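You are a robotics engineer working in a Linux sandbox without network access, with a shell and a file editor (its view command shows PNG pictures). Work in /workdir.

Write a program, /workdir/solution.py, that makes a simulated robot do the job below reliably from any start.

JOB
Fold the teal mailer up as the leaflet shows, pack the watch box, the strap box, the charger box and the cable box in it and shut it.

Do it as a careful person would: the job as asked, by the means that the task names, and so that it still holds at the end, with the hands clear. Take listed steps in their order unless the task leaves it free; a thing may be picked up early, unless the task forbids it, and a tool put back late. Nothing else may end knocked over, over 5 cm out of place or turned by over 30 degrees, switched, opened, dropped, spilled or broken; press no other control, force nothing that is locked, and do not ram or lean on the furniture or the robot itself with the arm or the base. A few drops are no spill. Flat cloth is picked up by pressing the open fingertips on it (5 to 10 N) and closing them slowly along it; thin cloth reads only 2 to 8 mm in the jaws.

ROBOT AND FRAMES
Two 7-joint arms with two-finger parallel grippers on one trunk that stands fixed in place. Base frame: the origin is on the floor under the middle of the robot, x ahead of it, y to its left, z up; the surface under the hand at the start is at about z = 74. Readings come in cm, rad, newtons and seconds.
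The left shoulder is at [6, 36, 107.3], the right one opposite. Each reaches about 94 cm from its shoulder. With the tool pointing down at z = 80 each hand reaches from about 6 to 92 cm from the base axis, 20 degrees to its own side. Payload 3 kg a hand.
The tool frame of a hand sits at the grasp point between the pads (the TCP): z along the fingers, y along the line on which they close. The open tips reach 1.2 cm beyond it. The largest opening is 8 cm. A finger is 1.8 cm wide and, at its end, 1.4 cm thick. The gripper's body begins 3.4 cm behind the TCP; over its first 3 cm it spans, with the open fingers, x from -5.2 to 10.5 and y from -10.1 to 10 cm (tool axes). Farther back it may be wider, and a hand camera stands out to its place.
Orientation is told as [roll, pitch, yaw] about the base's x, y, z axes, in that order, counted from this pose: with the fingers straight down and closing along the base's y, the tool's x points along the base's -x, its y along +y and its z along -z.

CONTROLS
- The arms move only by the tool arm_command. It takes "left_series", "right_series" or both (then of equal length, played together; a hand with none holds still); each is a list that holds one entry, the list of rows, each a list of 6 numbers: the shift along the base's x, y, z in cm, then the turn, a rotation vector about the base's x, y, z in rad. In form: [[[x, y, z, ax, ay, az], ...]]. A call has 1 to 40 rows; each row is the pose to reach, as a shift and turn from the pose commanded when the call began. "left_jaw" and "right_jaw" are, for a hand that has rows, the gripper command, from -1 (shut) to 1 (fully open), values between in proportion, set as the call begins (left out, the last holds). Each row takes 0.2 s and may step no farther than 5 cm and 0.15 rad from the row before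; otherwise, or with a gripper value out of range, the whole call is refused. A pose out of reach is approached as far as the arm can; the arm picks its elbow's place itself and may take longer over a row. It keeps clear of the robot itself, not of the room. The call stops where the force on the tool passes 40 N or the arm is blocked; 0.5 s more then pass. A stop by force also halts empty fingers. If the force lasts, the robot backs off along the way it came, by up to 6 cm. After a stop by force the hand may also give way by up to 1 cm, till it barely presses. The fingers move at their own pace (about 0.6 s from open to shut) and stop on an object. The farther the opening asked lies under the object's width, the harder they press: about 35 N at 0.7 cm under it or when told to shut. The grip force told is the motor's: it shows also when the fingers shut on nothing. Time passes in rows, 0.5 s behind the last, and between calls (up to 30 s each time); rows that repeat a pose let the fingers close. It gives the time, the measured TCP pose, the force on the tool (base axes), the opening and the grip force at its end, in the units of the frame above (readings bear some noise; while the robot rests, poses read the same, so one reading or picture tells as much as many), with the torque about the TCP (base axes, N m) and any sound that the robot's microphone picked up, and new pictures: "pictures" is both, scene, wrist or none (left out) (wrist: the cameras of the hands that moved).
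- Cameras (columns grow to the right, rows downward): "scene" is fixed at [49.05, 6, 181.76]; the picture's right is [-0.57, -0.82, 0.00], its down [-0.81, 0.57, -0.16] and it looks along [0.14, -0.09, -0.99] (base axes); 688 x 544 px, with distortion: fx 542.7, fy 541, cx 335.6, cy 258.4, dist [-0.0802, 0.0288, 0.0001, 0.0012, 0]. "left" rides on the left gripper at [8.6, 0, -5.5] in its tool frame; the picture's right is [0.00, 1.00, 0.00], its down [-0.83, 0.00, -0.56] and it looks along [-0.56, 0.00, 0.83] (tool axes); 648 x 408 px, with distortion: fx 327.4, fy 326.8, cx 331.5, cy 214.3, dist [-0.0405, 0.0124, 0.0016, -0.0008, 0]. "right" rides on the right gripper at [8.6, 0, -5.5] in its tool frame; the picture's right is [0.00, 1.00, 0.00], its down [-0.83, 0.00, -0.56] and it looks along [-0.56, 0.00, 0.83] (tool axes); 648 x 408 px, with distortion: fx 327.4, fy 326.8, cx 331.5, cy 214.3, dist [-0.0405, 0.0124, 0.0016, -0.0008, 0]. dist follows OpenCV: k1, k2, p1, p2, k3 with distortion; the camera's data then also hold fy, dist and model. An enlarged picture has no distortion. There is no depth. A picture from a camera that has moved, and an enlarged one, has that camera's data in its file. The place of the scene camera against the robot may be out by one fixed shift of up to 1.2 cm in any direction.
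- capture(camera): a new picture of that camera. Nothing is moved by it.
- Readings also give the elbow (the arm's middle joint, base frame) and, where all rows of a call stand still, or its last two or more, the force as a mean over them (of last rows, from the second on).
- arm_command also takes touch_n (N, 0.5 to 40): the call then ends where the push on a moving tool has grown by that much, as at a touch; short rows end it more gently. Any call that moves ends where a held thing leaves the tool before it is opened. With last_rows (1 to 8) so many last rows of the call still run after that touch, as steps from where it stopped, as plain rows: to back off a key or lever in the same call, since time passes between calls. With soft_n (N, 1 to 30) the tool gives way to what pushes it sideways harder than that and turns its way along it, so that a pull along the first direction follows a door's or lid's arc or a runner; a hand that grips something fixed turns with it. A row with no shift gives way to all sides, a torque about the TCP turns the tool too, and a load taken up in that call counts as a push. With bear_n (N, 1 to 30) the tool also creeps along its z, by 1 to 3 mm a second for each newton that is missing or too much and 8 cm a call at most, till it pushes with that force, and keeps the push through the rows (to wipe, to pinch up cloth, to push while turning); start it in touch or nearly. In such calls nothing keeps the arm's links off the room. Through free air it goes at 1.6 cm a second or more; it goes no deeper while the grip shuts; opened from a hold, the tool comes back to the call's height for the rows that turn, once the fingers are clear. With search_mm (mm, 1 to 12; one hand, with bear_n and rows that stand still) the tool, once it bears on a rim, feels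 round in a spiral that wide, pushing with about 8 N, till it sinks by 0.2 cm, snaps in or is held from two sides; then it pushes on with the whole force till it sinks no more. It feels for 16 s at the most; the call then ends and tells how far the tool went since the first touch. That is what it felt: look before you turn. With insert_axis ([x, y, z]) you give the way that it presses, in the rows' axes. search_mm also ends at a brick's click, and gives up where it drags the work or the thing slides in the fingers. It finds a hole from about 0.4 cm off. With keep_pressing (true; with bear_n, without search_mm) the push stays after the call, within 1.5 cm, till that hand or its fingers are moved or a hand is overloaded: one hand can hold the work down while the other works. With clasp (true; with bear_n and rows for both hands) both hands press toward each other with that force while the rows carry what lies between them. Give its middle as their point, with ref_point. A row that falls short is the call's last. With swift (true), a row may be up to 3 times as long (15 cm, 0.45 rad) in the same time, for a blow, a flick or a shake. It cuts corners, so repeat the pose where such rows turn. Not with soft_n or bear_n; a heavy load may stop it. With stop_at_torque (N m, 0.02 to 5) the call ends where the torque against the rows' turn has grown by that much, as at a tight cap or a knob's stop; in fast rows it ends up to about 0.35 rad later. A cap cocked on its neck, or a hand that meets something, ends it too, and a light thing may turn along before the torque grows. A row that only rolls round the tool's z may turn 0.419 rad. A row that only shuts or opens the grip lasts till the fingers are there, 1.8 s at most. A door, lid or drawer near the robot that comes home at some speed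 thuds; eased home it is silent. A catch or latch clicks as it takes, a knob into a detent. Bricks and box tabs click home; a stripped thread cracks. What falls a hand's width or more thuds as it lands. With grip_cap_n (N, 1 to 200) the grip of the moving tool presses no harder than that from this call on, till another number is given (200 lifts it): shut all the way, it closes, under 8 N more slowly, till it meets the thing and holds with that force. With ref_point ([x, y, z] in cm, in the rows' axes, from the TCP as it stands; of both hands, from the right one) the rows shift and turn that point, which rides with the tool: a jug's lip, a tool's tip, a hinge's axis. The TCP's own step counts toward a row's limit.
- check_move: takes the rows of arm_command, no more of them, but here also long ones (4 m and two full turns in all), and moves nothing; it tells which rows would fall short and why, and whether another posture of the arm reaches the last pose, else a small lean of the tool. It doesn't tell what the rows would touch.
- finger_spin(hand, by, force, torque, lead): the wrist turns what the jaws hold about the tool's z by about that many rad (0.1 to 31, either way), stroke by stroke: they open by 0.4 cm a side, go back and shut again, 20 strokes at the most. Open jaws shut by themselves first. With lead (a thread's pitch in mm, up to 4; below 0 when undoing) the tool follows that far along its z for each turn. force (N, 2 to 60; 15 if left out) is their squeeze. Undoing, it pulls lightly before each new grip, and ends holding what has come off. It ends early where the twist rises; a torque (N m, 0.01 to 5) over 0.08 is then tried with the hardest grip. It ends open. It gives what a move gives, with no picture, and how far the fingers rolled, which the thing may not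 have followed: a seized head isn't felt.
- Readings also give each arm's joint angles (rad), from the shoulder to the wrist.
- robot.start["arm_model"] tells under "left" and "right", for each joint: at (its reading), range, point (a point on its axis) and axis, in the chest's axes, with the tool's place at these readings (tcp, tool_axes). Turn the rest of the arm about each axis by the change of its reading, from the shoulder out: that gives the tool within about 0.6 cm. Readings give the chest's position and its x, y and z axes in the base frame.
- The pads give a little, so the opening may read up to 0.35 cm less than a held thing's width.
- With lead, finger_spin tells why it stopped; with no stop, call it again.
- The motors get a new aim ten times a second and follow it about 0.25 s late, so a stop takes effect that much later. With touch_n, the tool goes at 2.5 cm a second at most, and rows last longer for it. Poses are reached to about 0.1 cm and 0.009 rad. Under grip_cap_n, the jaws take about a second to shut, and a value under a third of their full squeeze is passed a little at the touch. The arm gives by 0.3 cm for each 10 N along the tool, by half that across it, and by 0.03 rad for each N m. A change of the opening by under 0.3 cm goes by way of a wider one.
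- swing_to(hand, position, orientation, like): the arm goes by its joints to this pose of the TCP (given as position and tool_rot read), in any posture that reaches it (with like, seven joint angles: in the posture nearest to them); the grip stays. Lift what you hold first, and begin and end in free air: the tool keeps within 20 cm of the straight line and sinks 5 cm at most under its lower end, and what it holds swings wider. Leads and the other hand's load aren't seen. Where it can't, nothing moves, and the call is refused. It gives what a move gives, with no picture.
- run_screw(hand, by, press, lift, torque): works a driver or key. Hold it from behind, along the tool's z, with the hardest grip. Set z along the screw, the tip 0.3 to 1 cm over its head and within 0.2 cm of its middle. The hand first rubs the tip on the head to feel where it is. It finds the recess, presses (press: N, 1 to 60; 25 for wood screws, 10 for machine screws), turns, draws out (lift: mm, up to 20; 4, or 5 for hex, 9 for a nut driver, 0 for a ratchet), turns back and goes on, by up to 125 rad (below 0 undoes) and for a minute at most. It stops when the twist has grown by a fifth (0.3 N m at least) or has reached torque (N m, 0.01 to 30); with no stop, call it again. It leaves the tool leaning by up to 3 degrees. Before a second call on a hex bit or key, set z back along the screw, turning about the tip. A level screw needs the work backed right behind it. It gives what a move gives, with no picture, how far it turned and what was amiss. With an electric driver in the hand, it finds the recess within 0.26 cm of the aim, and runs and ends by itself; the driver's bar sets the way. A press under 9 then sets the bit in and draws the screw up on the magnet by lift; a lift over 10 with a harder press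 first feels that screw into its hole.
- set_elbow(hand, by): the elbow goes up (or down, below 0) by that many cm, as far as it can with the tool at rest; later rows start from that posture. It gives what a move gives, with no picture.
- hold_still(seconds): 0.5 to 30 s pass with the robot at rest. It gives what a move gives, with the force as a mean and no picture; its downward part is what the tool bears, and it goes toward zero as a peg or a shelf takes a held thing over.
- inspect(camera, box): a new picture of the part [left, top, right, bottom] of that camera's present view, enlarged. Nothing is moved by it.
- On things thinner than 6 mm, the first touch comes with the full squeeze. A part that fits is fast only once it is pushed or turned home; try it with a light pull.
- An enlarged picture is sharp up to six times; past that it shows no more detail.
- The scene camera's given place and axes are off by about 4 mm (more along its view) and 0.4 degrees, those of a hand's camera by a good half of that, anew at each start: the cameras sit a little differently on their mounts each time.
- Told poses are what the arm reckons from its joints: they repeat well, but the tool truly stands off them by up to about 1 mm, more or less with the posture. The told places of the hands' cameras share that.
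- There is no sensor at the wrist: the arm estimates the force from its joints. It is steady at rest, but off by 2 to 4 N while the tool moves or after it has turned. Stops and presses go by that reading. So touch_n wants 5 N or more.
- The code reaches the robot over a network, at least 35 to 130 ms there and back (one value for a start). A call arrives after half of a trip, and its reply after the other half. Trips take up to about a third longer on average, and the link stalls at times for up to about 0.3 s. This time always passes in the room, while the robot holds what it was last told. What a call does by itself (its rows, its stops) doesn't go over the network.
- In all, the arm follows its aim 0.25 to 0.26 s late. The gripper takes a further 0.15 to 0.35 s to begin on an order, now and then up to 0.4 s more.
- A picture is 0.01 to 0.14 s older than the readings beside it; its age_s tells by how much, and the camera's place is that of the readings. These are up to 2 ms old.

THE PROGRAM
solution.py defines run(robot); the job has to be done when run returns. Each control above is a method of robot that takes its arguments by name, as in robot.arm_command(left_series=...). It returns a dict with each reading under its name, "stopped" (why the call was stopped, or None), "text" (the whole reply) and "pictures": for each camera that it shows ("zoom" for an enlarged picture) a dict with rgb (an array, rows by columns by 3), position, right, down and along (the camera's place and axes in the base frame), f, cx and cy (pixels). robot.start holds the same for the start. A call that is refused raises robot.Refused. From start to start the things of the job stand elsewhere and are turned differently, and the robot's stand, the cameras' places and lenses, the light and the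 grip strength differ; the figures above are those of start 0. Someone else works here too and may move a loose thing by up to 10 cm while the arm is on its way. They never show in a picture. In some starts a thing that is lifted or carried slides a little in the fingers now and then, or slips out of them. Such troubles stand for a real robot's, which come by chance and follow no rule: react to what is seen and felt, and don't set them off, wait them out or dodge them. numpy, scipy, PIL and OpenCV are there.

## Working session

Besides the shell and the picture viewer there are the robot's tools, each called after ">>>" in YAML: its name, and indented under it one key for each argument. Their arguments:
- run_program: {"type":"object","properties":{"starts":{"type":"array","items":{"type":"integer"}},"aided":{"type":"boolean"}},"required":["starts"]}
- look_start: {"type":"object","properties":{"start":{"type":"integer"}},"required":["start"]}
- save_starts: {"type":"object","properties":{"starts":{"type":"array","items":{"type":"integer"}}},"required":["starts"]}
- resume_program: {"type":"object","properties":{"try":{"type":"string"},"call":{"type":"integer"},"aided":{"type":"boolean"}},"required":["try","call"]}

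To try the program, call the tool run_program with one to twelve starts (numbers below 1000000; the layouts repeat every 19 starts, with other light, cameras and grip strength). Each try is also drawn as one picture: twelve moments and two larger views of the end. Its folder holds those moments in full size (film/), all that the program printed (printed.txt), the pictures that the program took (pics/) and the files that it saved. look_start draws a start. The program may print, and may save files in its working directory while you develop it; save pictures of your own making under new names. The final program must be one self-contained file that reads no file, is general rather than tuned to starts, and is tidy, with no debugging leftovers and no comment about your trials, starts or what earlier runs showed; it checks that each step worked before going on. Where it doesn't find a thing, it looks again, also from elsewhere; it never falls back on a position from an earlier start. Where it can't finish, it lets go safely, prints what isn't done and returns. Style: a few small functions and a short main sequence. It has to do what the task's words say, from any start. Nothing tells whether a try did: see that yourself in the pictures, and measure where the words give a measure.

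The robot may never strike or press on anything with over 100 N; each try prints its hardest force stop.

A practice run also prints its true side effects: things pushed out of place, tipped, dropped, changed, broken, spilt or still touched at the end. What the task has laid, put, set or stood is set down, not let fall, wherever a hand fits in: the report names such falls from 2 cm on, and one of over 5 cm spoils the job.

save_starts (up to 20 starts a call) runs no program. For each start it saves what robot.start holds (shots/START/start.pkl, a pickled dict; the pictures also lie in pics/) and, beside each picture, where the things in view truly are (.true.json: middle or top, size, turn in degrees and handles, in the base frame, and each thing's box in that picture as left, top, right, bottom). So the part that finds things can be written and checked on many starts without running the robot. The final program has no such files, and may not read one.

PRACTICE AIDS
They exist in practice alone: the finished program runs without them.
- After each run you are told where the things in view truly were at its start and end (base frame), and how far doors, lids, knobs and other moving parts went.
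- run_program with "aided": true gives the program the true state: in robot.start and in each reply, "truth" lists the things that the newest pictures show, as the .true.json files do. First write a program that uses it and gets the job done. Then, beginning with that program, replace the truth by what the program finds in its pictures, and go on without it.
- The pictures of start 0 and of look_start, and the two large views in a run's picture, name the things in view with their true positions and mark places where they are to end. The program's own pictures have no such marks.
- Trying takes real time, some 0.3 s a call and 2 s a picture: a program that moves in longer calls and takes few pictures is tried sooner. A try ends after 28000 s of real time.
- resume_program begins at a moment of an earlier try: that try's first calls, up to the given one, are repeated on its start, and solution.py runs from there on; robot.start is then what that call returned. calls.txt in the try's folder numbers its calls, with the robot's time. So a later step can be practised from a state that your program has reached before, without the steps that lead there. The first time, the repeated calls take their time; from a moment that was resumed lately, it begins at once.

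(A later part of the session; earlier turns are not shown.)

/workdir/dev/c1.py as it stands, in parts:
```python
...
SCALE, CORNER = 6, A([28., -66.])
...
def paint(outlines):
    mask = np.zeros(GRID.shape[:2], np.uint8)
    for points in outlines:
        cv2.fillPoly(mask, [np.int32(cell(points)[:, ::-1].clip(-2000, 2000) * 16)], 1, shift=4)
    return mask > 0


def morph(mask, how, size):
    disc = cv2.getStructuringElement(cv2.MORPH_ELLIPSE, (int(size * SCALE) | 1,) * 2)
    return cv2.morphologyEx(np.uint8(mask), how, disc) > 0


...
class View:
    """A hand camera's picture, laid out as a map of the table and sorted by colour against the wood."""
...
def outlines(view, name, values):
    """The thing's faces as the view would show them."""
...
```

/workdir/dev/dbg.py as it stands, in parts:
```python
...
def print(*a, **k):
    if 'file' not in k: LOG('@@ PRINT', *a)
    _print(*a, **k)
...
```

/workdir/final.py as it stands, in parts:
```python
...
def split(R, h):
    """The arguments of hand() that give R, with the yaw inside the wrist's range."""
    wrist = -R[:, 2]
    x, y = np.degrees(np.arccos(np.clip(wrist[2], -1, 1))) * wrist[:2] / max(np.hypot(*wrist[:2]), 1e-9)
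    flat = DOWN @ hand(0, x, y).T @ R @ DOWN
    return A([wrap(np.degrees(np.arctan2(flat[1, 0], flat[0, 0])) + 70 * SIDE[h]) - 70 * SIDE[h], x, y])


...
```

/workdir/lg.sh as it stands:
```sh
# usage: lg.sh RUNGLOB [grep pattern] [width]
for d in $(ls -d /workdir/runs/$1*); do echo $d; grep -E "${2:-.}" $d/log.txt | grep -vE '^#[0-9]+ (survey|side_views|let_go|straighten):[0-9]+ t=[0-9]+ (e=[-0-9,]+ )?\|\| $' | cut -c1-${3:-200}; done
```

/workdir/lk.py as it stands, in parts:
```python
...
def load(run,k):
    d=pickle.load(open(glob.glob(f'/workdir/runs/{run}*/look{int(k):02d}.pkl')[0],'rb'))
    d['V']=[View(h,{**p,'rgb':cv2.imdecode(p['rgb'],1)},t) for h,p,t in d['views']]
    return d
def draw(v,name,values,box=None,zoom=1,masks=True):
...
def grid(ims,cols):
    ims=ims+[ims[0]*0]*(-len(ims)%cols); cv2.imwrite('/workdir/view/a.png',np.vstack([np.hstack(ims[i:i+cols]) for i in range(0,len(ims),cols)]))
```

```bash
cd /workdir; for s in 1 4 7 9 11; do sh lg.sh "059_start$s/" . 200 | grep -B4 'not gripped' | head -12| cut -c1-200; done
```

```text
grep: /workdir/runs/059_start1/calls.txt/log.txt: Not a directory
grep: /workdir/runs/059_start1/film/log.txt: No such file or directory
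grep: /workdir/runs/059_start1/film.png/log.txt: Not a directory
grep: /workdir/runs/059_start1/log.txt/log.txt: Not a directory
grep: /workdir/runs/059_start1/look01.pkl/log.txt: Not a directory
grep: /workdir/runs/059_start1/look02.pkl/log.txt: Not a directory
grep: /workdir/runs/059_start1/look03.pkl/log.txt: Not a directory
grep: /workdir/runs/059_start1/look04.pkl/log.txt: Not a directory
grep: /workdir/runs/059_start1/look05.pkl/log.txt: Not a directory
grep: /workdir/runs/059_start1/look06.pkl/log.txt: Not a directory
grep: /workdir/runs/059_start1/look07.pkl/log.txt: Not a directory
grep: /workdir/runs/059_start1/look08.pkl/log.txt: Not a directory
grep: /workdir/runs/059_start1/look09.pkl/log.txt: Not a directory
grep: /workdir/runs/059_start1/look10.pkl/log.txt: Not a directory
grep: /workdir/runs/059_start1/look11.pkl/log.txt: Not a directory
grep: /workdir/runs/059_start1/look12.pkl/log.txt: Not a directory
grep: /workdir/runs/059_start1/look13.pkl/log.txt: Not a directory
grep: /workdir/runs/059_start1/look14.pkl/log.txt: Not a directory
grep: /workdir/runs/059_start1/look15.pkl/log.txt: Not a directory
grep: /workdir/runs/059_start1/look16.pkl/log.txt: Not a directory
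grep: /workdir/runs/059_start1/look17.pkl/log.txt: Not a directory
grep: /workdir/runs/059_start1/look18.pkl/log.txt: Not a directory
grep: /workdir/runs/059_start1/look19.pkl/log.txt: Not a directory
grep: /workdir/runs/059_start1/look20.pkl/log.txt: Not a directory
grep: /workdir/runs/059_start1/look21.pkl/log.txt: Not a directory
grep: /workdir/runs/059_start1/look22.pkl/log.txt: Not a directory
grep: /workdir/runs/059_start1/look23.pkl/log.txt: Not a directory
grep: /workdir/runs/059_start1/look24.pkl/log.txt: Not a directory
grep: /workdir/runs/059_start1/look25.pkl/log.txt: Not a directory
grep: /workdir/runs/059_start1/look26.pkl/log.txt: Not a directory
grep: /workdir/runs/059_start1/look27.pkl/log.txt: Not a directory
grep: /workdir/runs/059_start1/look28.pkl/log.txt: Not a directory
grep: /workdir/runs/059_start1/look29.pkl/log.txt: Not a directory
grep: /workdir/runs/059_start1/look30.pkl/log.txt: Not a directory
grep: /workdir/runs/059_start1/look31.pkl/log.txt: Not a directory
grep: /workdir/runs/059_start1/look32.pkl/log.txt: Not a directory
grep: /workdir/runs/059_start1/look33.pkl/log.txt: Not a directory
grep: /workdir/runs/059_start1/look34.pkl/log.txt: Not a directory
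grep: /workdir/runs/059_start1/look35.pkl/log.txt: Not a directory
grep: /workdir/runs/059_start1/look36.pkl/log.txt: Not a directory
grep: /workdir/runs/059_start1/pics/log.txt: No such file or directory
grep: /workdir/runs/059_start1/printed.txt/log.txt: Not a directory
grep: /workdir/runs/059_start1/solution.py/log.txt: Not a directory
grep: /workdir/runs/059_start1/state003.pkl/log.txt: Not a directory
grep: /workdir/runs/059_start1/state017.pkl/log.txt: Not a directory
grep: /workdir/runs/059_start1/state031.pkl/log.txt: Not a directory
grep: /workdir/runs/059_start1/state045.pkl/log.txt: Not a directory
grep: /workdir/runs/059_start1/state054.pkl/log.txt: Not a directory
grep: /workdir/runs/059_start1/state063.pkl/log.txt: Not a directory
grep: /workdir/runs/059_start1/state073.pkl/log.txt: Not a directory
grep: /workdir/runs/059_start1/state083.pkl/log.txt: Not a directory
grep: /workdir/runs/059_start1/state093.pkl/log.txt: Not a directory
grep: /workdir/runs/059_start1/state099.pkl/log.txt: Not a directory
grep: /workdir/runs/059_start1/state116.pkl/log.txt: Not a directory
grep: /workdir/runs/059_start1/state135.pkl/log.txt: Not a directory
grep: /workdir/runs/059_start1/state154.pkl/log.txt: Not a directory
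grep: /workdir/runs/059_start1/state178.pkl/log.txt: Not a directory
grep: /workdir/runs/059_start1/state201.pkl/log.txt: Not a directory
grep: /workdir/runs/059_start1/state240.pkl/log.txt: Not a directory
grep: /workdir/runs/059_start1/state269.pkl/log.txt: Not a directory
grep: /workdir/runs/059_start1/state288.pkl/log.txt: Not a directory
grep: /workdir/runs/059_start1/state307.pkl/log.txt: Not a directory
grep: /workdir/runs/059_start1/state328.pkl/log.txt: Not a directory
grep: /workdir/runs/059_start1/state343.pkl/log.txt: Not a directory
grep: /workdir/runs/059_start1/state359.pkl/log.txt: Not a directory
grep: /workdir/runs/059_start1/state365.pkl/log.txt: Not a directory
grep: /workdir/runs/059_start1/state371.pkl/log.txt: Not a directory
grep: /workdir/runs/059_start1/state386.pkl/log.txt: Not a directory
grep: /workdir/runs/059_start1/state401.pkl/log.txt: Not a directory
grep: /workdir/runs/059_start1/state420.pkl/log.txt: Not a directory
grep: /workdir/runs/059_start4/calls.txt/log.txt: Not a directory
grep: /workdir/runs/059_start4/film/log.txt: No such file or directory
grep: /workdir/runs/059_start4/film.png/log.txt: Not a directory
grep: /workdir/runs/059_start4/log.txt/log.txt: Not a directory
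grep: /workdir/runs/059_start4/look01.pkl/log.txt: Not a directory
grep: /workdir/runs/059_start4/look02.pkl/log.txt: Not a directory
grep: /workdir/runs/059_start4/look03.pkl/log.txt: Not a directory
grep: /workdir/runs/059_start4/look04.pkl/log.txt: Not a directory
grep: /workdir/runs/059_start4/look05.pkl/log.txt: Not a directory
grep: /workdir/runs/059_start4/look06.pkl/log.txt: Not a directory
grep: /workdir/runs/059_start4/look07.pkl/log.txt: Not a directory
grep: /workdir/runs/059_start4/look08.pkl/log.txt: Not a directory
grep: /workdir/runs/059_start4/look09.pkl/log.txt: Not a directory
grep: /workdir/runs/059_start4/look10.pkl/log.txt: Not a directory
grep: /workdir/runs/059_start4/look11.pkl/log.txt: Not a directory
grep: /workdir/runs/059_start4/look12.pkl/log.txt: Not a directory
grep: /workdir/runs/059_start4/look13.pkl/log.txt: Not a directory
grep: /workdir/runs/059_start4/look14.pkl/log.txt: Not a directory
grep: /workdir/runs/059_start4/look15.pkl/log.txt: Not a directory
grep: /workdir/runs/059_start4/look16.pkl/log.txt: Not a directory
grep: /workdir/runs/059_start4/look17.pkl/log.txt: Not a directory
grep: /workdir/runs/059_start4/look18.pkl/log.txt: Not a directory
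grep: /workdir/runs/059_start4/look19.pkl/log.txt: Not a directory
grep: /workdir/runs/059_start4/look20.pkl/log.txt: Not a directory
grep: /workdir/runs/059_start4/look21.pkl/log.txt: Not a directory
grep: /workdir/runs/059_start4/look22.pkl/log.txt: Not a directory
grep: /workdir/runs/059_start4/look23.pkl/log.txt: Not a directory
grep: /workdir/runs/059_start4/look24.pkl/log.txt: Not a directory
grep: /workdir/runs/059_start4/look25.pkl/log.txt: Not a directory
grep: /workdir/runs/059_start4/look26.pkl/log.txt: Not a directory
grep: /workdir/runs/059_start4/look27.pkl/log.txt: Not a directory
grep: /workdir/runs/059_start4/look28.pkl/log.txt: Not a directory
grep: /workdir/runs/059_start4/look29.pkl/log.txt: Not a directory
grep: /workdir/runs/059_start4/look30.pkl/log.txt: Not a directory
grep: /workdir/runs/059_start4/look31.pkl/log.txt: Not a directory
grep: /workdir/runs/059_start4/look32.pkl/log.txt: Not a directory
grep: /workdir/runs/059_start4/look33.pkl/log.txt: Not a directory
grep: /workdir/runs/059_start4/pics/log.txt: No such file or directory
grep: /workdir/runs/059_start4/printed.txt/log.txt: Not a directory
grep: /workdir/runs/059_start4/solution.py/log.txt: Not a directory
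grep: /workdir/runs/059_start4/state003.pkl/log.txt: Not a directory
grep: /workdir/runs/059_start4/state017.pkl/log.txt: Not a directory
grep: /workdir/runs/059_start4/state031.pkl/log.txt: Not a directory
grep: /workdir/runs/059_start4/state040.pkl/log.txt: Not a directory
grep: /workdir/runs/059_start4/state054.pkl/log.txt: Not a directory
grep: /workdir/runs/059_start4/state063.pkl/log.txt: Not a directory
grep: /workdir/runs/059_start4/state072.pkl/log.txt: Not a directory
grep: /workdir/runs/059_start4/state082.pkl/log.txt: Not a directory
grep: /workdir/runs/059_start4/state091.pkl/log.txt: Not a directory
grep: /workdir/runs/059_start4/state097.pkl/log.txt: Not a directory
grep: /workdir/runs/059_start4/state114.pkl/log.txt: Not a directory
grep: /workdir/runs/059_start4/state133.pkl/log.txt: Not a directory
grep: /workdir/runs/059_start4/state152.pkl/log.txt: Not a directory
grep: /workdir/runs/059_start4/state176.pkl/log.txt: Not a directory
grep: /workdir/runs/059_start4/state199.pkl/log.txt: Not a directory
grep: /workdir/runs/059_start4/state241.pkl/log.txt: Not a directory
grep: /workdir/runs/059_start4/state270.pkl/log.txt: Not a directory
grep: /workdir/runs/059_start4/state289.pkl/log.txt: Not a directory
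grep: /workdir/runs/059_start4/state308.pkl/log.txt: Not a directory
grep: /workdir/runs/059_start4/state329.pkl/log.txt: Not a directory
grep: /workdir/runs/059_start4/state344.pkl/log.txt: Not a directory
grep: /workdir/runs/059_start4/state360.pkl/log.txt: Not a directory
grep: /workdir/runs/059_start4/state375.pkl/log.txt: Not a directory
grep: /workdir/runs/059_start4/state390.pkl/log.txt: Not a directory
grep: /workdir/runs/059_start4/state409.pkl/log.txt: Not a directory
grep: /workdir/runs/059_start7/calls.txt/log.txt: Not a directory
grep: /workdir/runs/059_start7/film/log.txt: No such file or directory
grep: /workdir/runs/059_start7/film.png/log.txt: Not a directory
grep: /workdir/runs/059_start7/log.txt/log.txt: Not a directory
grep: /workdir/runs/059_start7/look01.pkl/log.txt: Not a directory
grep: /workdir/runs/059_start7/look02.pkl/log.txt: Not a directory
grep: /workdir/runs/059_start7/look03.pkl/log.txt: Not a directory
grep: /workdir/runs/059_start7/look04.pkl/log.txt: Not a directory
grep: /workdir/runs/059_start7/look05.pkl/log.txt: Not a directory
grep: /workdir/runs/059_start7/look06.pkl/log.txt: Not a directory
grep: /workdir/runs/059_start7/look07.pkl/log.txt: Not a directory
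grep: /workdir/runs/059_start7/look08.pkl/log.txt: Not a directory
grep: /workdir/runs/059_start7/look09.pkl/log.txt: Not a directory
grep: /workdir/runs/059_start7/look10.pkl/log.txt: Not a directory
grep: /workdir/runs/059_start7/look11.pkl/log.txt: Not a directory
grep: /workdir/runs/059_start7/look12.pkl/log.txt: Not a directory
grep: /workdir/runs/059_start7/look13.pkl/log.txt: Not a directory
grep: /workdir/runs/059_start7/look14.pkl/log.txt: Not a directory
grep: /workdir/runs/059_start7/look15.pkl/log.txt: Not a directory
grep: /workdir/runs/059_start7/look16.pkl/log.txt: Not a directory
grep: /workdir/runs/059_start7/look17.pkl/log.txt: Not a directory
grep: /workdir/runs/059_start7/look18.pkl/log.txt: Not a directory
grep: /workdir/runs/059_start7/look19.pkl/log.txt: Not a directory
grep: /workdir/runs/059_start7/look20.pkl/log.txt: Not a directory
grep: /workdir/runs/059_start7/look21.pkl/log.txt: Not a directory
grep: /workdir/runs/059_start7/look22.pkl/log.txt: Not a directory
grep: /workdir/runs/059_start7/look23.pkl/log.txt: Not a directory
grep: /workdir/runs/059_start7/look24.pkl/log.txt: Not a directory
grep: /workdir/runs/059_start7/look25.pkl/log.txt: Not a directory
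grep: /workdir/runs/059_start7/look26.pkl/log.txt: Not a directory
grep: /workdir/runs/059_start7/look27.pkl/log.txt: Not a directory
grep: /workdir/runs/059_start7/pics/log.txt: No such file or directory
grep: /workdir/runs/059_start7/printed.txt/log.txt: Not a directory
grep: /workdir/runs/059_start7/solution.py/log.txt: Not a directory
grep: /workdir/runs/059_start7/state003.pkl/log.txt: Not a directory
grep: /workdir/runs/059_start7/state017.pkl/log.txt: Not a directory
grep: /workdir/runs/059_start7/state027.pkl/log.txt: Not a directory
grep: /workdir/runs/059_start7/state037.pkl/log.txt: Not a directory
grep: /workdir/runs/059_start7/state043.pkl/log.txt: Not a directory
grep: /workdir/runs/059_start7/state060.pkl/log.txt: Not a directory
grep: /workdir/runs/059_start7/state079.pkl/log.txt: Not a directory
grep: /workdir/runs/059_start7/state098.pkl/log.txt: Not a directory
grep: /workdir/runs/059_start7/state122.pkl/log.txt: Not a directory
grep: /workdir/runs/059_start7/state145.pkl/log.txt: Not a directory
grep: /workdir/runs/059_start7/state185.pkl/log.txt: Not a directory
grep: /workdir/runs/059_start7/state214.pkl/log.txt: Not a directory
grep: /workdir/runs/059_start7/state233.pkl/log.txt: Not a directory
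grep: /workdir/runs/059_start7/state252.pkl/log.txt: Not a directory
grep: /workdir/runs/059_start7/state273.pkl/log.txt: Not a directory
grep: /workdir/runs/059_start7/state288.pkl/log.txt: Not a directory
grep: /workdir/runs/059_start7/state297.pkl/log.txt: Not a directory
grep: /workdir/runs/059_start7/state313.pkl/log.txt: Not a directory
grep: /workdir/runs/059_start7/state328.pkl/log.txt: Not a directory
grep: /workdir/runs/059_start7/state343.pkl/log.txt: Not a directory
grep: /workdir/runs/059_start7/state362.pkl/log.txt: Not a directory
grep: /workdir/runs/059_start9/calls.txt/log.txt: Not a directory
grep: /workdir/runs/059_start9/film/log.txt: No such file or directory
grep: /workdir/runs/059_start9/film.png/log.txt: Not a directory
grep: /workdir/runs/059_start9/log.txt/log.txt: Not a directory
grep: /workdir/runs/059_start9/look01.pkl/log.txt: Not a directory
grep: /workdir/runs/059_start9/look02.pkl/log.txt: Not a directory
grep: /workdir/runs/059_start9/look03.pkl/log.txt: Not a directory
grep: /workdir/runs/059_start9/look04.pkl/log.txt: Not a directory
grep: /workdir/runs/059_start9/look05.pkl/log.txt: Not a directory
grep: /workdir/runs/059_start9/look06.pkl/log.txt: Not a directory
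grep: /workdir/runs/059_start9/look07.pkl/log.txt: Not a directory
grep: /workdir/runs/059_start9/look08.pkl/log.txt: Not a directory
grep: /workdir/runs/059_start9/look09.pkl/log.txt: Not a directory
grep: /workdir/runs/059_start9/look10.pkl/log.txt: Not a directory
grep: /workdir/runs/059_start9/look11.pkl/log.txt: Not a directory
grep: /workdir/runs/059_start9/look12.pkl/log.txt: Not a directory
grep: /workdir/runs/059_start9/look13.pkl/log.txt: Not a directory
grep: /workdir/runs/059_start9/look14.pkl/log.txt: Not a directory
grep: /workdir/runs/059_start9/look15.pkl/log.txt: Not a directory
grep: /workdir/runs/059_start9/look16.pkl/log.txt: Not a directory
grep: /workdir/runs/059_start9/look17.pkl/log.txt: Not a directory
grep: /workdir/runs/059_start9/look18.pkl/log.txt: Not a directory
grep: /workdir/runs/059_start9/look19.pkl/log.txt: Not a directory
grep: /workdir/runs/059_start9/look20.pkl/log.txt: Not a directory
grep: /workdir/runs/059_start9/look21.pkl/log.txt: Not a directory
grep: /workdir/runs/059_start9/look22.pkl/log.txt: Not a directory
grep: /workdir/runs/059_start9/look23.pkl/log.txt: Not a directory
grep: /workdir/runs/059_start9/look24.pkl/log.txt: Not a directory
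grep: /workdir/runs/059_start9/look25.pkl/log.txt: Not a directory
grep: /workdir/runs/059_start9/look26.pkl/log.txt: Not a directory
grep: /workdir/runs/059_start9/look27.pkl/log.txt: Not a directory
grep: /workdir/runs/059_start9/look28.pkl/log.txt: Not a directory
grep: /workdir/runs/059_start9/look29.pkl/log.txt: Not a directory
grep: /workdir/runs/059_start9/look30.pkl/log.txt: Not a directory
grep: /workdir/runs/059_start9/look31.pkl/log.txt: Not a directory
grep: /workdir/runs/059_start9/pics/log.txt: No such file or directory
grep: /workdir/runs/059_start9/printed.txt/log.txt: Not a directory
grep: /workdir/runs/059_start9/solution.py/log.txt: Not a directory
grep: /workdir/runs/059_start9/state003.pkl/log.txt: Not a directory
grep: /workdir/runs/059_start9/state017.pkl/log.txt: Not a directory
grep: /workdir/runs/059_start9/state026.pkl/log.txt: Not a directory
grep: /workdir/runs/059_start9/state036.pkl/log.txt: Not a directory
grep: /workdir/runs/059_start9/state045.pkl/log.txt: Not a directory
grep: /workdir/runs/059_start9/state055.pkl/log.txt: Not a directory
grep: /workdir/runs/059_start9/state065.pkl/log.txt: Not a directory
grep: /workdir/runs/059_start9/state071.pkl/log.txt: Not a directory
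grep: /workdir/runs/059_start9/state088.pkl/log.txt: Not a directory
grep: /workdir/runs/059_start9/state107.pkl/log.txt: Not a directory
grep: /workdir/runs/059_start9/state126.pkl/log.txt: Not a directory
grep: /workdir/runs/059_start9/state150.pkl/log.txt: Not a directory
grep: /workdir/runs/059_start9/state173.pkl/log.txt: Not a directory
grep: /workdir/runs/059_start9/state210.pkl/log.txt: Not a directory
grep: /workdir/runs/059_start9/state239.pkl/log.txt: Not a directory
grep: /workdir/runs/059_start9/state258.pkl/log.txt: Not a directory
grep: /workdir/runs/059_start9/state277.pkl/log.txt: Not a directory
grep: /workdir/runs/059_start9/state299.pkl/log.txt: Not a directory
grep: /workdir/runs/059_start9/state314.pkl/log.txt: Not a directory
grep: /workdir/runs/059_start9/state329.pkl/log.txt: Not a directory
grep: /workdir/runs/059_start9/state335.pkl/log.txt: Not a directory
grep: /workdir/runs/059_start9/state341.pkl/log.txt: Not a directory
grep: /workdir/runs/059_start9/state347.pkl/log.txt: Not a directory
grep: /workdir/runs/059_start9/state353.pkl/log.txt: Not a directory
grep: /workdir/runs/059_start11/calls.txt/log.txt: Not a directory
grep: /workdir/runs/059_start11/film/log.txt: No such file or directory
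grep: /workdir/runs/059_start11/film.png/log.txt: Not a directory
grep: /workdir/runs/059_start11/log.txt/log.txt: Not a directory
grep: /workdir/runs/059_start11/look01.pkl/log.txt: Not a directory
grep: /workdir/runs/059_start11/look02.pkl/log.txt: Not a directory
grep: /workdir/runs/059_start11/look03.pkl/log.txt: Not a directory
grep: /workdir/runs/059_start11/look04.pkl/log.txt: Not a directory
grep: /workdir/runs/059_start11/look05.pkl/log.txt: Not a directory
grep: /workdir/runs/059_start11/look06.pkl/log.txt: Not a directory
grep: /workdir/runs/059_start11/look07.pkl/log.txt: Not a directory
grep: /workdir/runs/059_start11/look08.pkl/log.txt: Not a directory
grep: /workdir/runs/059_start11/look09.pkl/log.txt: Not a directory
grep: /workdir/runs/059_start11/look10.pkl/log.txt: Not a directory
grep: /workdir/runs/059_start11/look11.pkl/log.txt: Not a directory
grep: /workdir/runs/059_start11/look12.pkl/log.txt: Not a directory
grep: /workdir/runs/059_start11/look13.pkl/log.txt: Not a directory
grep: /workdir/runs/059_start11/look14.pkl/log.txt: Not a directory
grep: /workdir/runs/059_start11/look15.pkl/log.txt: Not a directory
grep: /workdir/runs/059_start11/look16.pkl/log.txt: Not a directory
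grep: /workdir/runs/059_start11/look17.pkl/log.txt: Not a directory
grep: /workdir/runs/059_start11/look18.pkl/log.txt: Not a directory
grep: /workdir/runs/059_start11/look19.pkl/log.txt: Not a directory
grep: /workdir/runs/059_start11/look20.pkl/log.txt: Not a directory
grep: /workdir/runs/059_start11/look21.pkl/log.txt: Not a directory
grep: /workdir/runs/059_start11/look22.pkl/log.txt: Not a directory
grep: /workdir/runs/059_start11/look23.pkl/log.txt: Not a directory
grep: /workdir/runs/059_start11/look24.pkl/log.txt: Not a directory
grep: /workdir/runs/059_start11/look25.pkl/log.txt: Not a directory
grep: /workdir/runs/059_start11/look26.pkl/log.txt: Not a directory
grep: /workdir/runs/059_start11/look27.pkl/log.txt: Not a directory
grep: /workdir/runs/059_start11/look28.pkl/log.txt: Not a directory
grep: /workdir/runs/059_start11/look29.pkl/log.txt: Not a directory
grep: /workdir/runs/059_start11/look30.pkl/log.txt: Not a directory
grep: /workdir/runs/059_start11/look31.pkl/log.txt: Not a directory
grep: /workdir/runs/059_start11/look32.pkl/log.txt: Not a directory
grep: /workdir/runs/059_start11/look33.pkl/log.txt: Not a directory
grep: /workdir/runs/059_start11/look34.pkl/log.txt: Not a directory
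grep: /workdir/runs/059_start11/look35.pkl/log.txt: Not a directory
grep: /workdir/runs/059_start11/look36.pkl/log.txt: Not a directory
grep: /workdir/runs/059_start11/look37.pkl/log.txt: Not a directory
grep: /workdir/runs/059_start11/look38.pkl/log.txt: Not a directory
grep: /workdir/runs/059_start11/look39.pkl/log.txt: Not a directory
grep: /workdir/runs/059_start11/look40.pkl/log.txt: Not a directory
grep: /workdir/runs/059_start11/look41.pkl/log.txt: Not a directory
grep: /workdir/runs/059_start11/look42.pkl/log.txt: Not a directory
grep: /workdir/runs/059_start11/look43.pkl/log.txt: Not a directory
grep: /workdir/runs/059_start11/look44.pkl/log.txt: Not a directory
grep: /workdir/runs/059_start11/look45.pkl/log.txt: Not a directory
grep: /workdir/runs/059_start11/look46.pkl/log.txt: Not a directory
grep: /workdir/runs/059_start11/look47.pkl/log.txt: Not a directory
grep: /workdir/runs/059_start11/look48.pkl/log.txt: Not a directory
grep: /workdir/runs/059_start11/look49.pkl/log.txt: Not a directory
grep: /workdir/runs/059_start11/look50.pkl/log.txt: Not a directory
grep: /workdir/runs/059_start11/look51.pkl/log.txt: Not a directory
grep: /workdir/runs/059_start11/look52.pkl/log.txt: Not a directory
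grep: /workdir/runs/059_start11/look53.pkl/log.txt: Not a directory
grep: /workdir/runs/059_start11/look54.pkl/log.txt: Not a directory
grep: /workdir/runs/059_start11/look55.pkl/log.txt: Not a directory
grep: /workdir/runs/059_start11/look56.pkl/log.txt: Not a directory
grep: /workdir/runs/059_start11/look57.pkl/log.txt: Not a directory
grep: /workdir/runs/059_start11/look58.pkl/log.txt: Not a directory
grep: /workdir/runs/059_start11/look59.pkl/log.txt: Not a directory
grep: /workdir/runs/059_start11/look60.pkl/log.txt: Not a directory
grep: /workdir/runs/059_start11/look61.pkl/log.txt: Not a directory
grep: /workdir/runs/059_start11/look62.pkl/log.txt: Not a directory
grep: /workdir/runs/059_start11/look63.pkl/log.txt: Not a directory
grep: /workdir/runs/059_start11/look64.pkl/log.txt: Not a directory
grep: /workdir/runs/059_start11/look65.pkl/log.txt: Not a directory
grep: /workdir/runs/059_start11/look66.pkl/log.txt: Not a directory
grep: /workdir/runs/059_start11/look67.pkl/log.txt: Not a directory
grep: /workdir/runs/059_start11/look68.pkl/log.txt: Not a directory
grep: /workdir/runs/059_start11/pics/log.txt: No such file or directory
grep: /workdir/runs/059_start11/printed.txt/log.txt: Not a directory
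grep: /workdir/runs/059_start11/solution.py/log.txt: Not a directory
grep: /workdir/runs/059_start11/state003.pkl/log.txt: Not a directory
grep: /workdir/runs/059_start11/state015.pkl/log.txt: Not a directory
grep: /workdir/runs/059_start11/state028.pkl/log.txt: Not a directory
grep: /workdir/runs/059_start11/state038.pkl/log.txt: Not a directory
grep: /workdir/runs/059_start11/state048.pkl/log.txt: Not a directory
grep: /workdir/runs/059_start11/state060.pkl/log.txt: Not a directory
grep: /workdir/runs/059_start11/state071.pkl/log.txt: Not a directory
grep: /workdir/runs/059_start11/state081.pkl/log.txt: Not a directory
grep: /workdir/runs/059_start11/state091.pkl/log.txt: Not a directory
grep: /workdir/runs/059_start11/state102.pkl/log.txt: Not a directory
grep: /workdir/runs/059_start11/state112.pkl/log.txt: Not a directory
grep: /workdir/runs/059_start11/state122.pkl/log.txt: Not a directory
grep: /workdir/runs/059_start11/state133.pkl/log.txt: Not a directory
grep: /workdir/runs/059_start11/state143.pkl/log.txt: Not a directory
grep: /workdir/runs/059_start11/state153.pkl/log.txt: Not a directory
grep: /workdir/runs/059_start11/state164.pkl/log.txt: Not a directory
grep: /workdir/runs/059_start11/state174.pkl/log.txt: Not a directory
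```

```bash
cd /workdir; sed -i 's#runs/$1\*)#runs/$1)#; s#grep -E "${2:-.}" $d/log.txt#grep -sE "${2:-.}" $d/log.txt#; s#usage: lg.sh RUNGLOB#usage: lg.sh RUNGLOB(exact, quote any *)#' lg.sh; for s in 1 4 7 9 11; do sh lg.sh 059_start$s . 200 2>/dev/null | grep -B2 'not gripped' | head -7| cut -c1-160; done; sh lg.sh '059_*' 'STOP|SHORT|REFUSED' 130 2>/dev/null | head -40
```

```text
#360 pick:523 t=870 R p=[4.86,-41.68,13.05] F=[-1,0,2] w=6.8 || 
@@ box28 charger box NONE
@@ PRINT pack: the charger box was not gripped
--
#366 pick:523 t=882 R p=[4.88,-41.58,13.02] F=[-2,0,4] w=6.8 || 
@@ box30 charger box NONE
@@ PRINT pack: the charger box was not gripped
#35 pick:530 t=68 R p=[8.33,32.07,2.06] F=[0,0,0] w=6.8 || 
#36 pick:531 t=71 R p=[8.34,32.07,2.02] F=[0,-1,0] || 
@@ PRINT park: the charger box was not gripped
#292 pick:530 t=709 R p=[2.65,-31.75,1.85] F=[-2,2,-1] w=6.79 || 
#293 pick:531 t=712 R p=[2.64,-31.75,1.84] F=[-2,2,0] || 
@@ PRINT pack: the cable box was not gripped
#330 pick:523 t=816 R p=[23.2,-32.5,13.03] F=[2,1,1] w=6.81 || 
@@ box24 charger box NONE
@@ PRINT pack: the charger box was not gripped
--
#336 pick:523 t=828 R p=[23.03,-32.44,13.03] F=[2,0,-1] w=6.81 || 
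@@ box26 charger box NONE
@@ PRINT pack: the charger box was not gripped
#10 pick:523 t=25 L p=[-19.46,27.76,13.02] F=[0,-2,5] w=7.0 || 
@@ box5 watch box (33.5,21.2,39.0) err=(-15.61,-0.68,-22.0)
@@ PRINT park: the watch box was not gripped
--
#22 pick:523 t=55 L p=[-19.08,28.02,13.04] F=[1,-1,6] w=7.0 || 
@@ box10 watch box (33.8,21.4,40.1) err=(-15.33,-0.49,-20.9)
@@ PRINT park: the watch box was not gripped
/workdir/runs/059_start0
/workdir/runs/059_start1
/workdir/runs/059_start11
/workdir/runs/059_start2
#187 fold_side:874 t=494 L p=[-0.76,8.45,3.1] F=[0,-1,1] w=2.3 STOP:stopped in row 3 (left hand): the held thing left the tool; th
/workdir/runs/059_start4
/workdir/runs/059_start5
/workdir/runs/059_start7
/workdir/runs/059_start9
```

```bash
cd /workdir; sh lg.sh 059_start4 . 200 2>/dev/null | grep -B6 -A8 'not gripped' | cut -c1-170; sh lg.sh 059_start7 . 200 2>/dev/null | grep -B6 -A6 'not gripped' | cut -c1-170;  python3 - <<'E'
from lk import *
ims=[]
for run,k,n in (('059_start1',28,'charger box'),('059_start9',24,'charger box'),('059_start11',5,'watch box')):
    d=load(run+'/',k) if 0 else pickle.load(open(f'runs/{run}/look{k:02d}.pkl','rb'))
    v=[View(h,{**p,'rgb':cv2.imdecode(p['rgb'],1)},t) for h,p,t in d['views']][0]; c=d['truth'][n.split()[0]]
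    ims.append(cv2.resize(v.picture['rgb'][:,:,::-1],(540,340))); ims.append(cv2.resize(draw(v,n,None,(max(c[0]-17,28),max(c[0]-17,28)+34,c[1]-24,c[1]+30),2),(540,340)))
grid(ims,2)
E
sed -i "s#glob.glob(f'/workdir/runs/{run}\*/look#glob.glob(f'/workdir/runs/{run}/look#" lk.py; grep -n 'glob.glob' lk.py | cut -c1-150
```

```text
@@ look5 #31 (73.0,1.1,157.4) err=(0.67,0.12,0.4)  miss=0.00 0.8s
#32 pick:523 t=65 R p=[8.23,32.16,13.05] F=[1,0,-1] w=6.8 || 
@@ box6 charger box (52.1,-25.2,29.2) err=(0.49,0.28,0.2)
#34 pick:529 t=67 R p=[8.32,32.04,4.53] F=[0,-1,0] w=6.8 || charger=(50.4,-31.2,z0.9,-60) 
#35 pick:530 t=68 R p=[8.33,32.07,2.06] F=[0,0,0] w=6.8 || 
#36 pick:531 t=71 R p=[8.34,32.07,2.02] F=[0,-1,0] || 
@@ PRINT park: the charger box was not gripped
@@ look7 #40 (73.1,1.2,157.4) err=(0.81,0.23,0.4)  miss=0.00 0.8s
#41 pick:523 t=83 R p=[6.95,37.83,13.07] F=[0,-1,0] w=6.79 || 
@@ box8 charger box (50.9,-30.8,31.1) err=(0.46,0.36,1.1)
#43 pick:529 t=85 R p=[7.31,37.68,4.51] F=[0,0,0] w=6.79 || 
#44 pick:530 t=86 R p=[7.24,37.68,2.07] F=[1,0,1] w=6.79 || 
#45 pick:531 t=88 R p=[7.24,37.68,2.06] F=[0,0,0] w=4.52 || 
#46 pick:533 t=90 R p=[7.27,37.71,5.01] F=[0,0,0] w=4.52 || charger=(50.3,-31.2,z3.9,-60) 
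#47 park:567 t=92 R p=[3.71,39.66,5.02] F=[-1,1,-1] w=4.52 || charger=(52.7,-34.0,z3.9,-90) 
@@ box strap box (58.4,0.1,92.1) err=(0.08,-0.02,0.1)
#289 pick:523 t=706 R p=[2.96,-31.93,12.86] F=[-1,0,1] w=6.79 || 
@@ box19 cable box (62.3,-31.5,179.3) err=(0.00,-0.02,-1.7)
#291 pick:529 t=708 R p=[2.65,-31.74,4.35] F=[-2,1,-1] w=6.79 || cable=(55.0,-27.4,z0.8,-178) 
#292 pick:530 t=709 R p=[2.65,-31.75,1.85] F=[-2,2,-1] w=6.79 || 
#293 pick:531 t=712 R p=[2.64,-31.75,1.84] F=[-2,2,0] || 
@@ PRINT pack: the cable box was not gripped
@@ look20 #297 (58.8,0.0,1.8) err=(0.15,-0.08,-0.2)  miss=0.06 0.3s
@@ box cable box (55.2,-27.5,6.0) err=(0.22,-0.14,4.0)
#298 pick:523 t=722 R p=[-4.29,-27.45,12.8] F=[0,0,2] w=6.75 || 
@@ box21 cable box (55.0,-27.5,2.4) err=(-0.04,-0.06,0.4)
#300 pick:529 t=724 R p=[-4.62,-27.39,4.3] F=[-1,1,1] w=6.75 || 
#301 pick:530 t=725 R p=[-4.61,-27.41,1.81] F=[-2,2,0] w=6.75 || 
4:    d=pickle.load(open(glob.glob(f'/workdir/runs/{run}/look{int(k):02d}.pkl')[0],'rb'))
```

View /workdir/view/a.png

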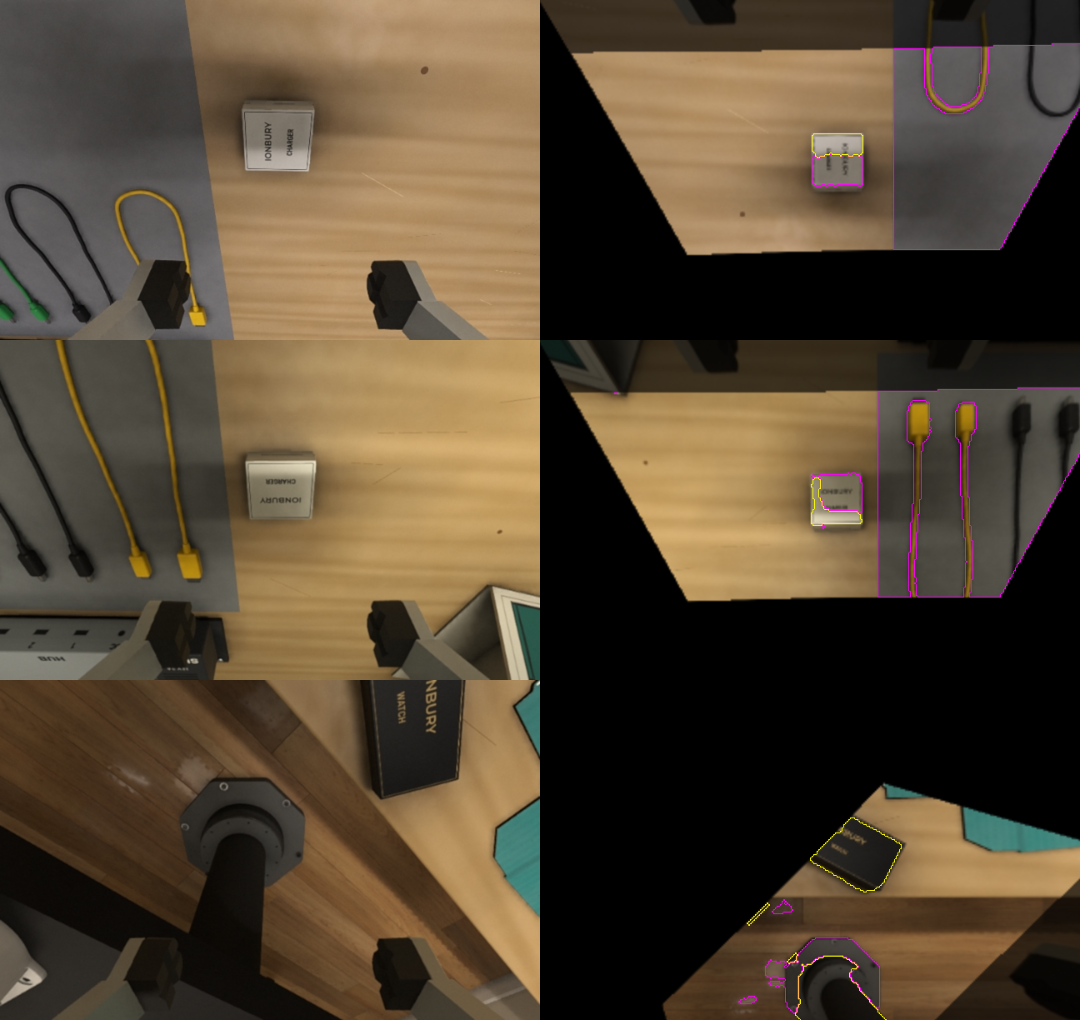

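```bash
cd /workdir; cat > dev/carry.py <<'E'
import re,glob,sys
for f in sorted(glob.glob(f'/workdir/runs/{sys.argv[1]}/log.txt')):
    s=f.split('/')[-2][4:]+' '; L=open(f).read().split('\n'); teal=None; pos={}
    import numpy as np
    for l in L:
        for n,x,y,z,a,t in re.findall(r'(\w+)=\(([-\d.]+),([-\d.]+),z([-\d.]+),([-\d]+)(?:,tilt(\d+))?\)',l): pos[n]=(float(x),float(y),float(z),int(a),t)
        if ' shut_lid:' in l or 'END' in l:
            m=pos['teal']; c,sn=np.cos(np.radians(m[3])),np.sin(np.radians(m[3]))
            for n in ('strap','cable','charger','watch'):
                b=pos[n]; dx,dy=b[0]-m[0],b[1]-m[1]; s+=f'{n[:2]}({c*dx+sn*dy:.1f},{-sn*dx+c*dy:.1f},z{b[2]},{(b[3]-m[3]+45)%90-45}{",t"+b[4] if b[4] else ""}) '
            break
    print(s)
E
python3 dev/carry.py '05[79]*'; python3 - <<'E'
from lk import *
rows=[]
for f in sorted(glob.glob('runs/05[79]*/look*.pkl')):
    d=pickle.load(open(f,'rb'))
    if d['tag']!='charger box': continue
    d=load(f.split('/')[1],f[-6:-4]); v=d['V'][0]; x,y,z,yaw,_=d['truth']['charger']
    m=morph(paint(outlines(v,'charger box',dict(x=x,y=y,yaw=yaw,floor=0))),cv2.MORPH_ERODE,1.2)
    wood=v.seen&(abs(v.red)<.14)&(v.blue<.12)&(v.blue>-.3); s=''
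    grey=(abs(v.red+.17)<.17)&(v.blue>.15)&v.seen; mat=morph(grey&~morph(m,cv2.MORPH_DILATE,4),cv2.MORPH_ERODE,1)
    for sig in (1.5,3):
        G=lambda a: cv2.GaussianBlur(np.float32(a),(0,0),sig*SCALE)
        loc=G(wood*v.light)/(G(wood)+.02); r=v.light-np.minimum(loc,0)
        s+=f' | s{sig} ch {np.percentile(r[m],[25,75]).round(2)} mat {np.percentile(r[mat],[50,99]).round(2) if mat.sum()>200 else ""}'
    print(f[9:24],np.percentile(v.light[m],[25,75]).round(2),s)
E
```

```text
start10 st(-1.3,-0.1,z1.1,-1) ca(2.4,-3.0,z1.1,-1) ch(2.9,2.7,z1.2,0) wa(1.1,-0.3,z3.0,-1,t2) 
start13 st(-1.6,-0.0,z1.1,-1) ca(2.3,-2.8,z1.1,-1) ch(2.6,3.0,z1.2,-1) wa(1.2,-0.4,z3.0,0,t2) 
start17 st(3.1,36.2,z0.8,8) ca(26.3,26.2,z0.9,-11) ch(11.0,17.7,z0.9,-39) wa(20.8,95.8,z1.0,-12) 
start3 st(-1.5,-0.1,z1.1,0) ca(2.3,-2.9,z1.1,0) ch(2.6,2.9,z1.2,0) wa(1.3,0.0,z3.0,2,t2) 
start0 st(-1.5,0.1,z1.1,1) ca(2.3,-2.8,z1.1,1) ch(2.7,2.9,z1.2,0) wa(1.1,-0.2,z3.0,-1,t2) 
start1 st(-1.6,0.1,z1.1,0) ca(2.3,-2.8,z1.1,0) ch(2.5,3.0,z1.2,0) wa(1.1,-0.2,z3.0,1,t2) 
start11 st(18.4,18.6,z0.8,-22) ca(-13.9,-28.9,z0.8,-26) ch(-2.4,-30.9,z0.9,42) wa(-9.2,26.6,z0.9,-34) 
start2 st(-1.4,-0.1,z1.1,2) ca(2.4,-3.0,z1.1,2) ch(2.7,2.8,z1.2,0) wa(1.1,-0.4,z3.0,0,t2) 
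start4 st(-1.5,0.1,z1.1,0) ca(2.4,-2.9,z1.1,0) ch(2.8,2.9,z1.2,1) wa(1.2,-0.2,z3.0,1,t2) 
start5 st(-1.6,0.1,z1.1,-1) ca(2.1,-3.0,z1.1,-1) ch(2.5,2.7,z1.2,0) wa(1.0,-0.3,z3.0,1,t2) 
start7 st(-1.6,0.1,z1.1,0) ca(2.4,-2.7,z1.1,0) ch(2.7,2.9,z1.2,1) wa(1.1,-0.4,z3.0,3,t2) 
start9 st(-1.6,0.1,z1.1,-1) ca(2.3,-3.1,z1.1,-1) ch(23.8,-32.4,z1.0,2) wa(-1.5,37.8,z0.9,23) 
start10/look02. [0.11 0.28]  | s1.5 ch [0.45 0.52] mat [-0.34 -0.03] | s3 ch [0.42 0.5 ] mat [-0.21  0.09]
start10/look22. [0.2  0.28]  | s1.5 ch [0.4  0.61] mat [-0.41 -0.13] | s3 ch [0.38 0.57] mat [-0.35  0.02]
start13/look19. [0.06 0.16]  | s1.5 ch [0.39 0.57] mat [-0.54 -0.13] | s3 ch [0.36 0.44] mat [-0.32 -0.07]
start17/look04. [0.13 0.26]  | s1.5 ch [0.37 0.52] mat [-0.09 -0.07] | s3 ch [0.34 0.41] mat [-0.09 -0.07]
start3/look25.p [-0.04  0.15]  | s1.5 ch [0.45 0.57] mat [-0.13  0.11] | s3 ch [0.38 0.46] mat [-0.15  0.01]
start0/look21.p [0.05 0.2 ]  | s1.5 ch [0.52 0.61] mat [-0.48 -0.04] | s3 ch [0.42 0.5 ] mat [-0.43 -0.07]
start1/look04.p [0.12 0.22]  | s1.5 ch [0.45 0.67] mat [-0.21 -0.03] | s3 ch [0.42 0.54] mat [-0.22 -0.1 ]
start1/look28.p [-0.22  0.08]  | s1.5 ch [0.28 0.47] mat [-0.46 -0.06] | s3 ch [0.16 0.41] mat [-0.39 -0.13]
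start1/look30.p [-0.22  0.07]  | s1.5 ch [0.27 0.47] mat [-0.46 -0.06] | s3 ch [0.16 0.39] mat [-0.4  -0.13]
start1/look32.p [-0.19  0.05]  | s1.5 ch [0.28 0.47] mat [-0.47 -0.07] | s3 ch [0.18 0.34] mat [-0.4  -0.14]
start2/look23.p [-0.02  0.09]  | s1.5 ch [0.42 0.51] mat [-0.26  0.63] | s3 ch [0.32 0.38] mat [-0.24  0.51]
start4/look06.p [-0.11  0.01]  | s1.5 ch [0.23 0.53] mat [-0.28 -0.05] | s3 ch [0.23 0.39] mat [-0.19 -0.1 ]
start4/look08.p [-0.09 -0.  ]  | s1.5 ch [0.25 0.54] mat [-0.41 -0.08] | s3 ch [0.26 0.39] mat [-0.34 -0.15]
start4/look29.p [-0.03  0.15]  | s1.5 ch [0.44 0.63] mat [-0.54 -0.24] | s3 ch [0.38 0.51] mat [-0.46 -0.18]
start5/look06.p [0.15 0.23]  | s1.5 ch [0.44 0.67] mat [-0.2  -0.14] | s3 ch [0.44 0.51] mat [-0.22 -0.14]
start5/look26.p [-0.16 -0.04]  | s1.5 ch [0.32 0.46] mat [-0.16  0.04] | s3 ch [0.24 0.31] mat [-0.14 -0.01]
start7/look23.p [-0.08  0.19]  | s1.5 ch [0.41 0.51] mat [-0.42 -0.15] | s3 ch [0.34 0.46] mat [-0.35 -0.13]
start9/look02.p [0.08 0.3 ]  | s1.5 ch [0.6  0.72] mat [-0.05  0.67] | s3 ch [0.53 0.64] mat [-0.07  0.57]
start9/look24.p [-0.33 -0.12]  | s1.5 ch [0.19 0.48] mat [-0.35 -0.08] | s3 ch [0.11 0.21] mat [-0.33 -0.09]
start9/look26.p [-0.32 -0.12]  | s1.5 ch [0.2  0.47] mat [-0.38 -0.07] | s3 ch [0.11 0.2 ] mat [-0.35 -0.11]
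start9/look28.p [-0.31 -0.13]  | s1.5 ch [0.2  0.45] mat [-0.35 -0.03] | s3 ch [0.12 0.2 ] mat [-0.33 -0.08]
start9/look30.p [-0.32 -0.1 ]  | s1.5 ch [0.22 0.48] mat [-0.37 -0.02] | s3 ch [0.13 0.21] mat [-0.34 -0.08]
```

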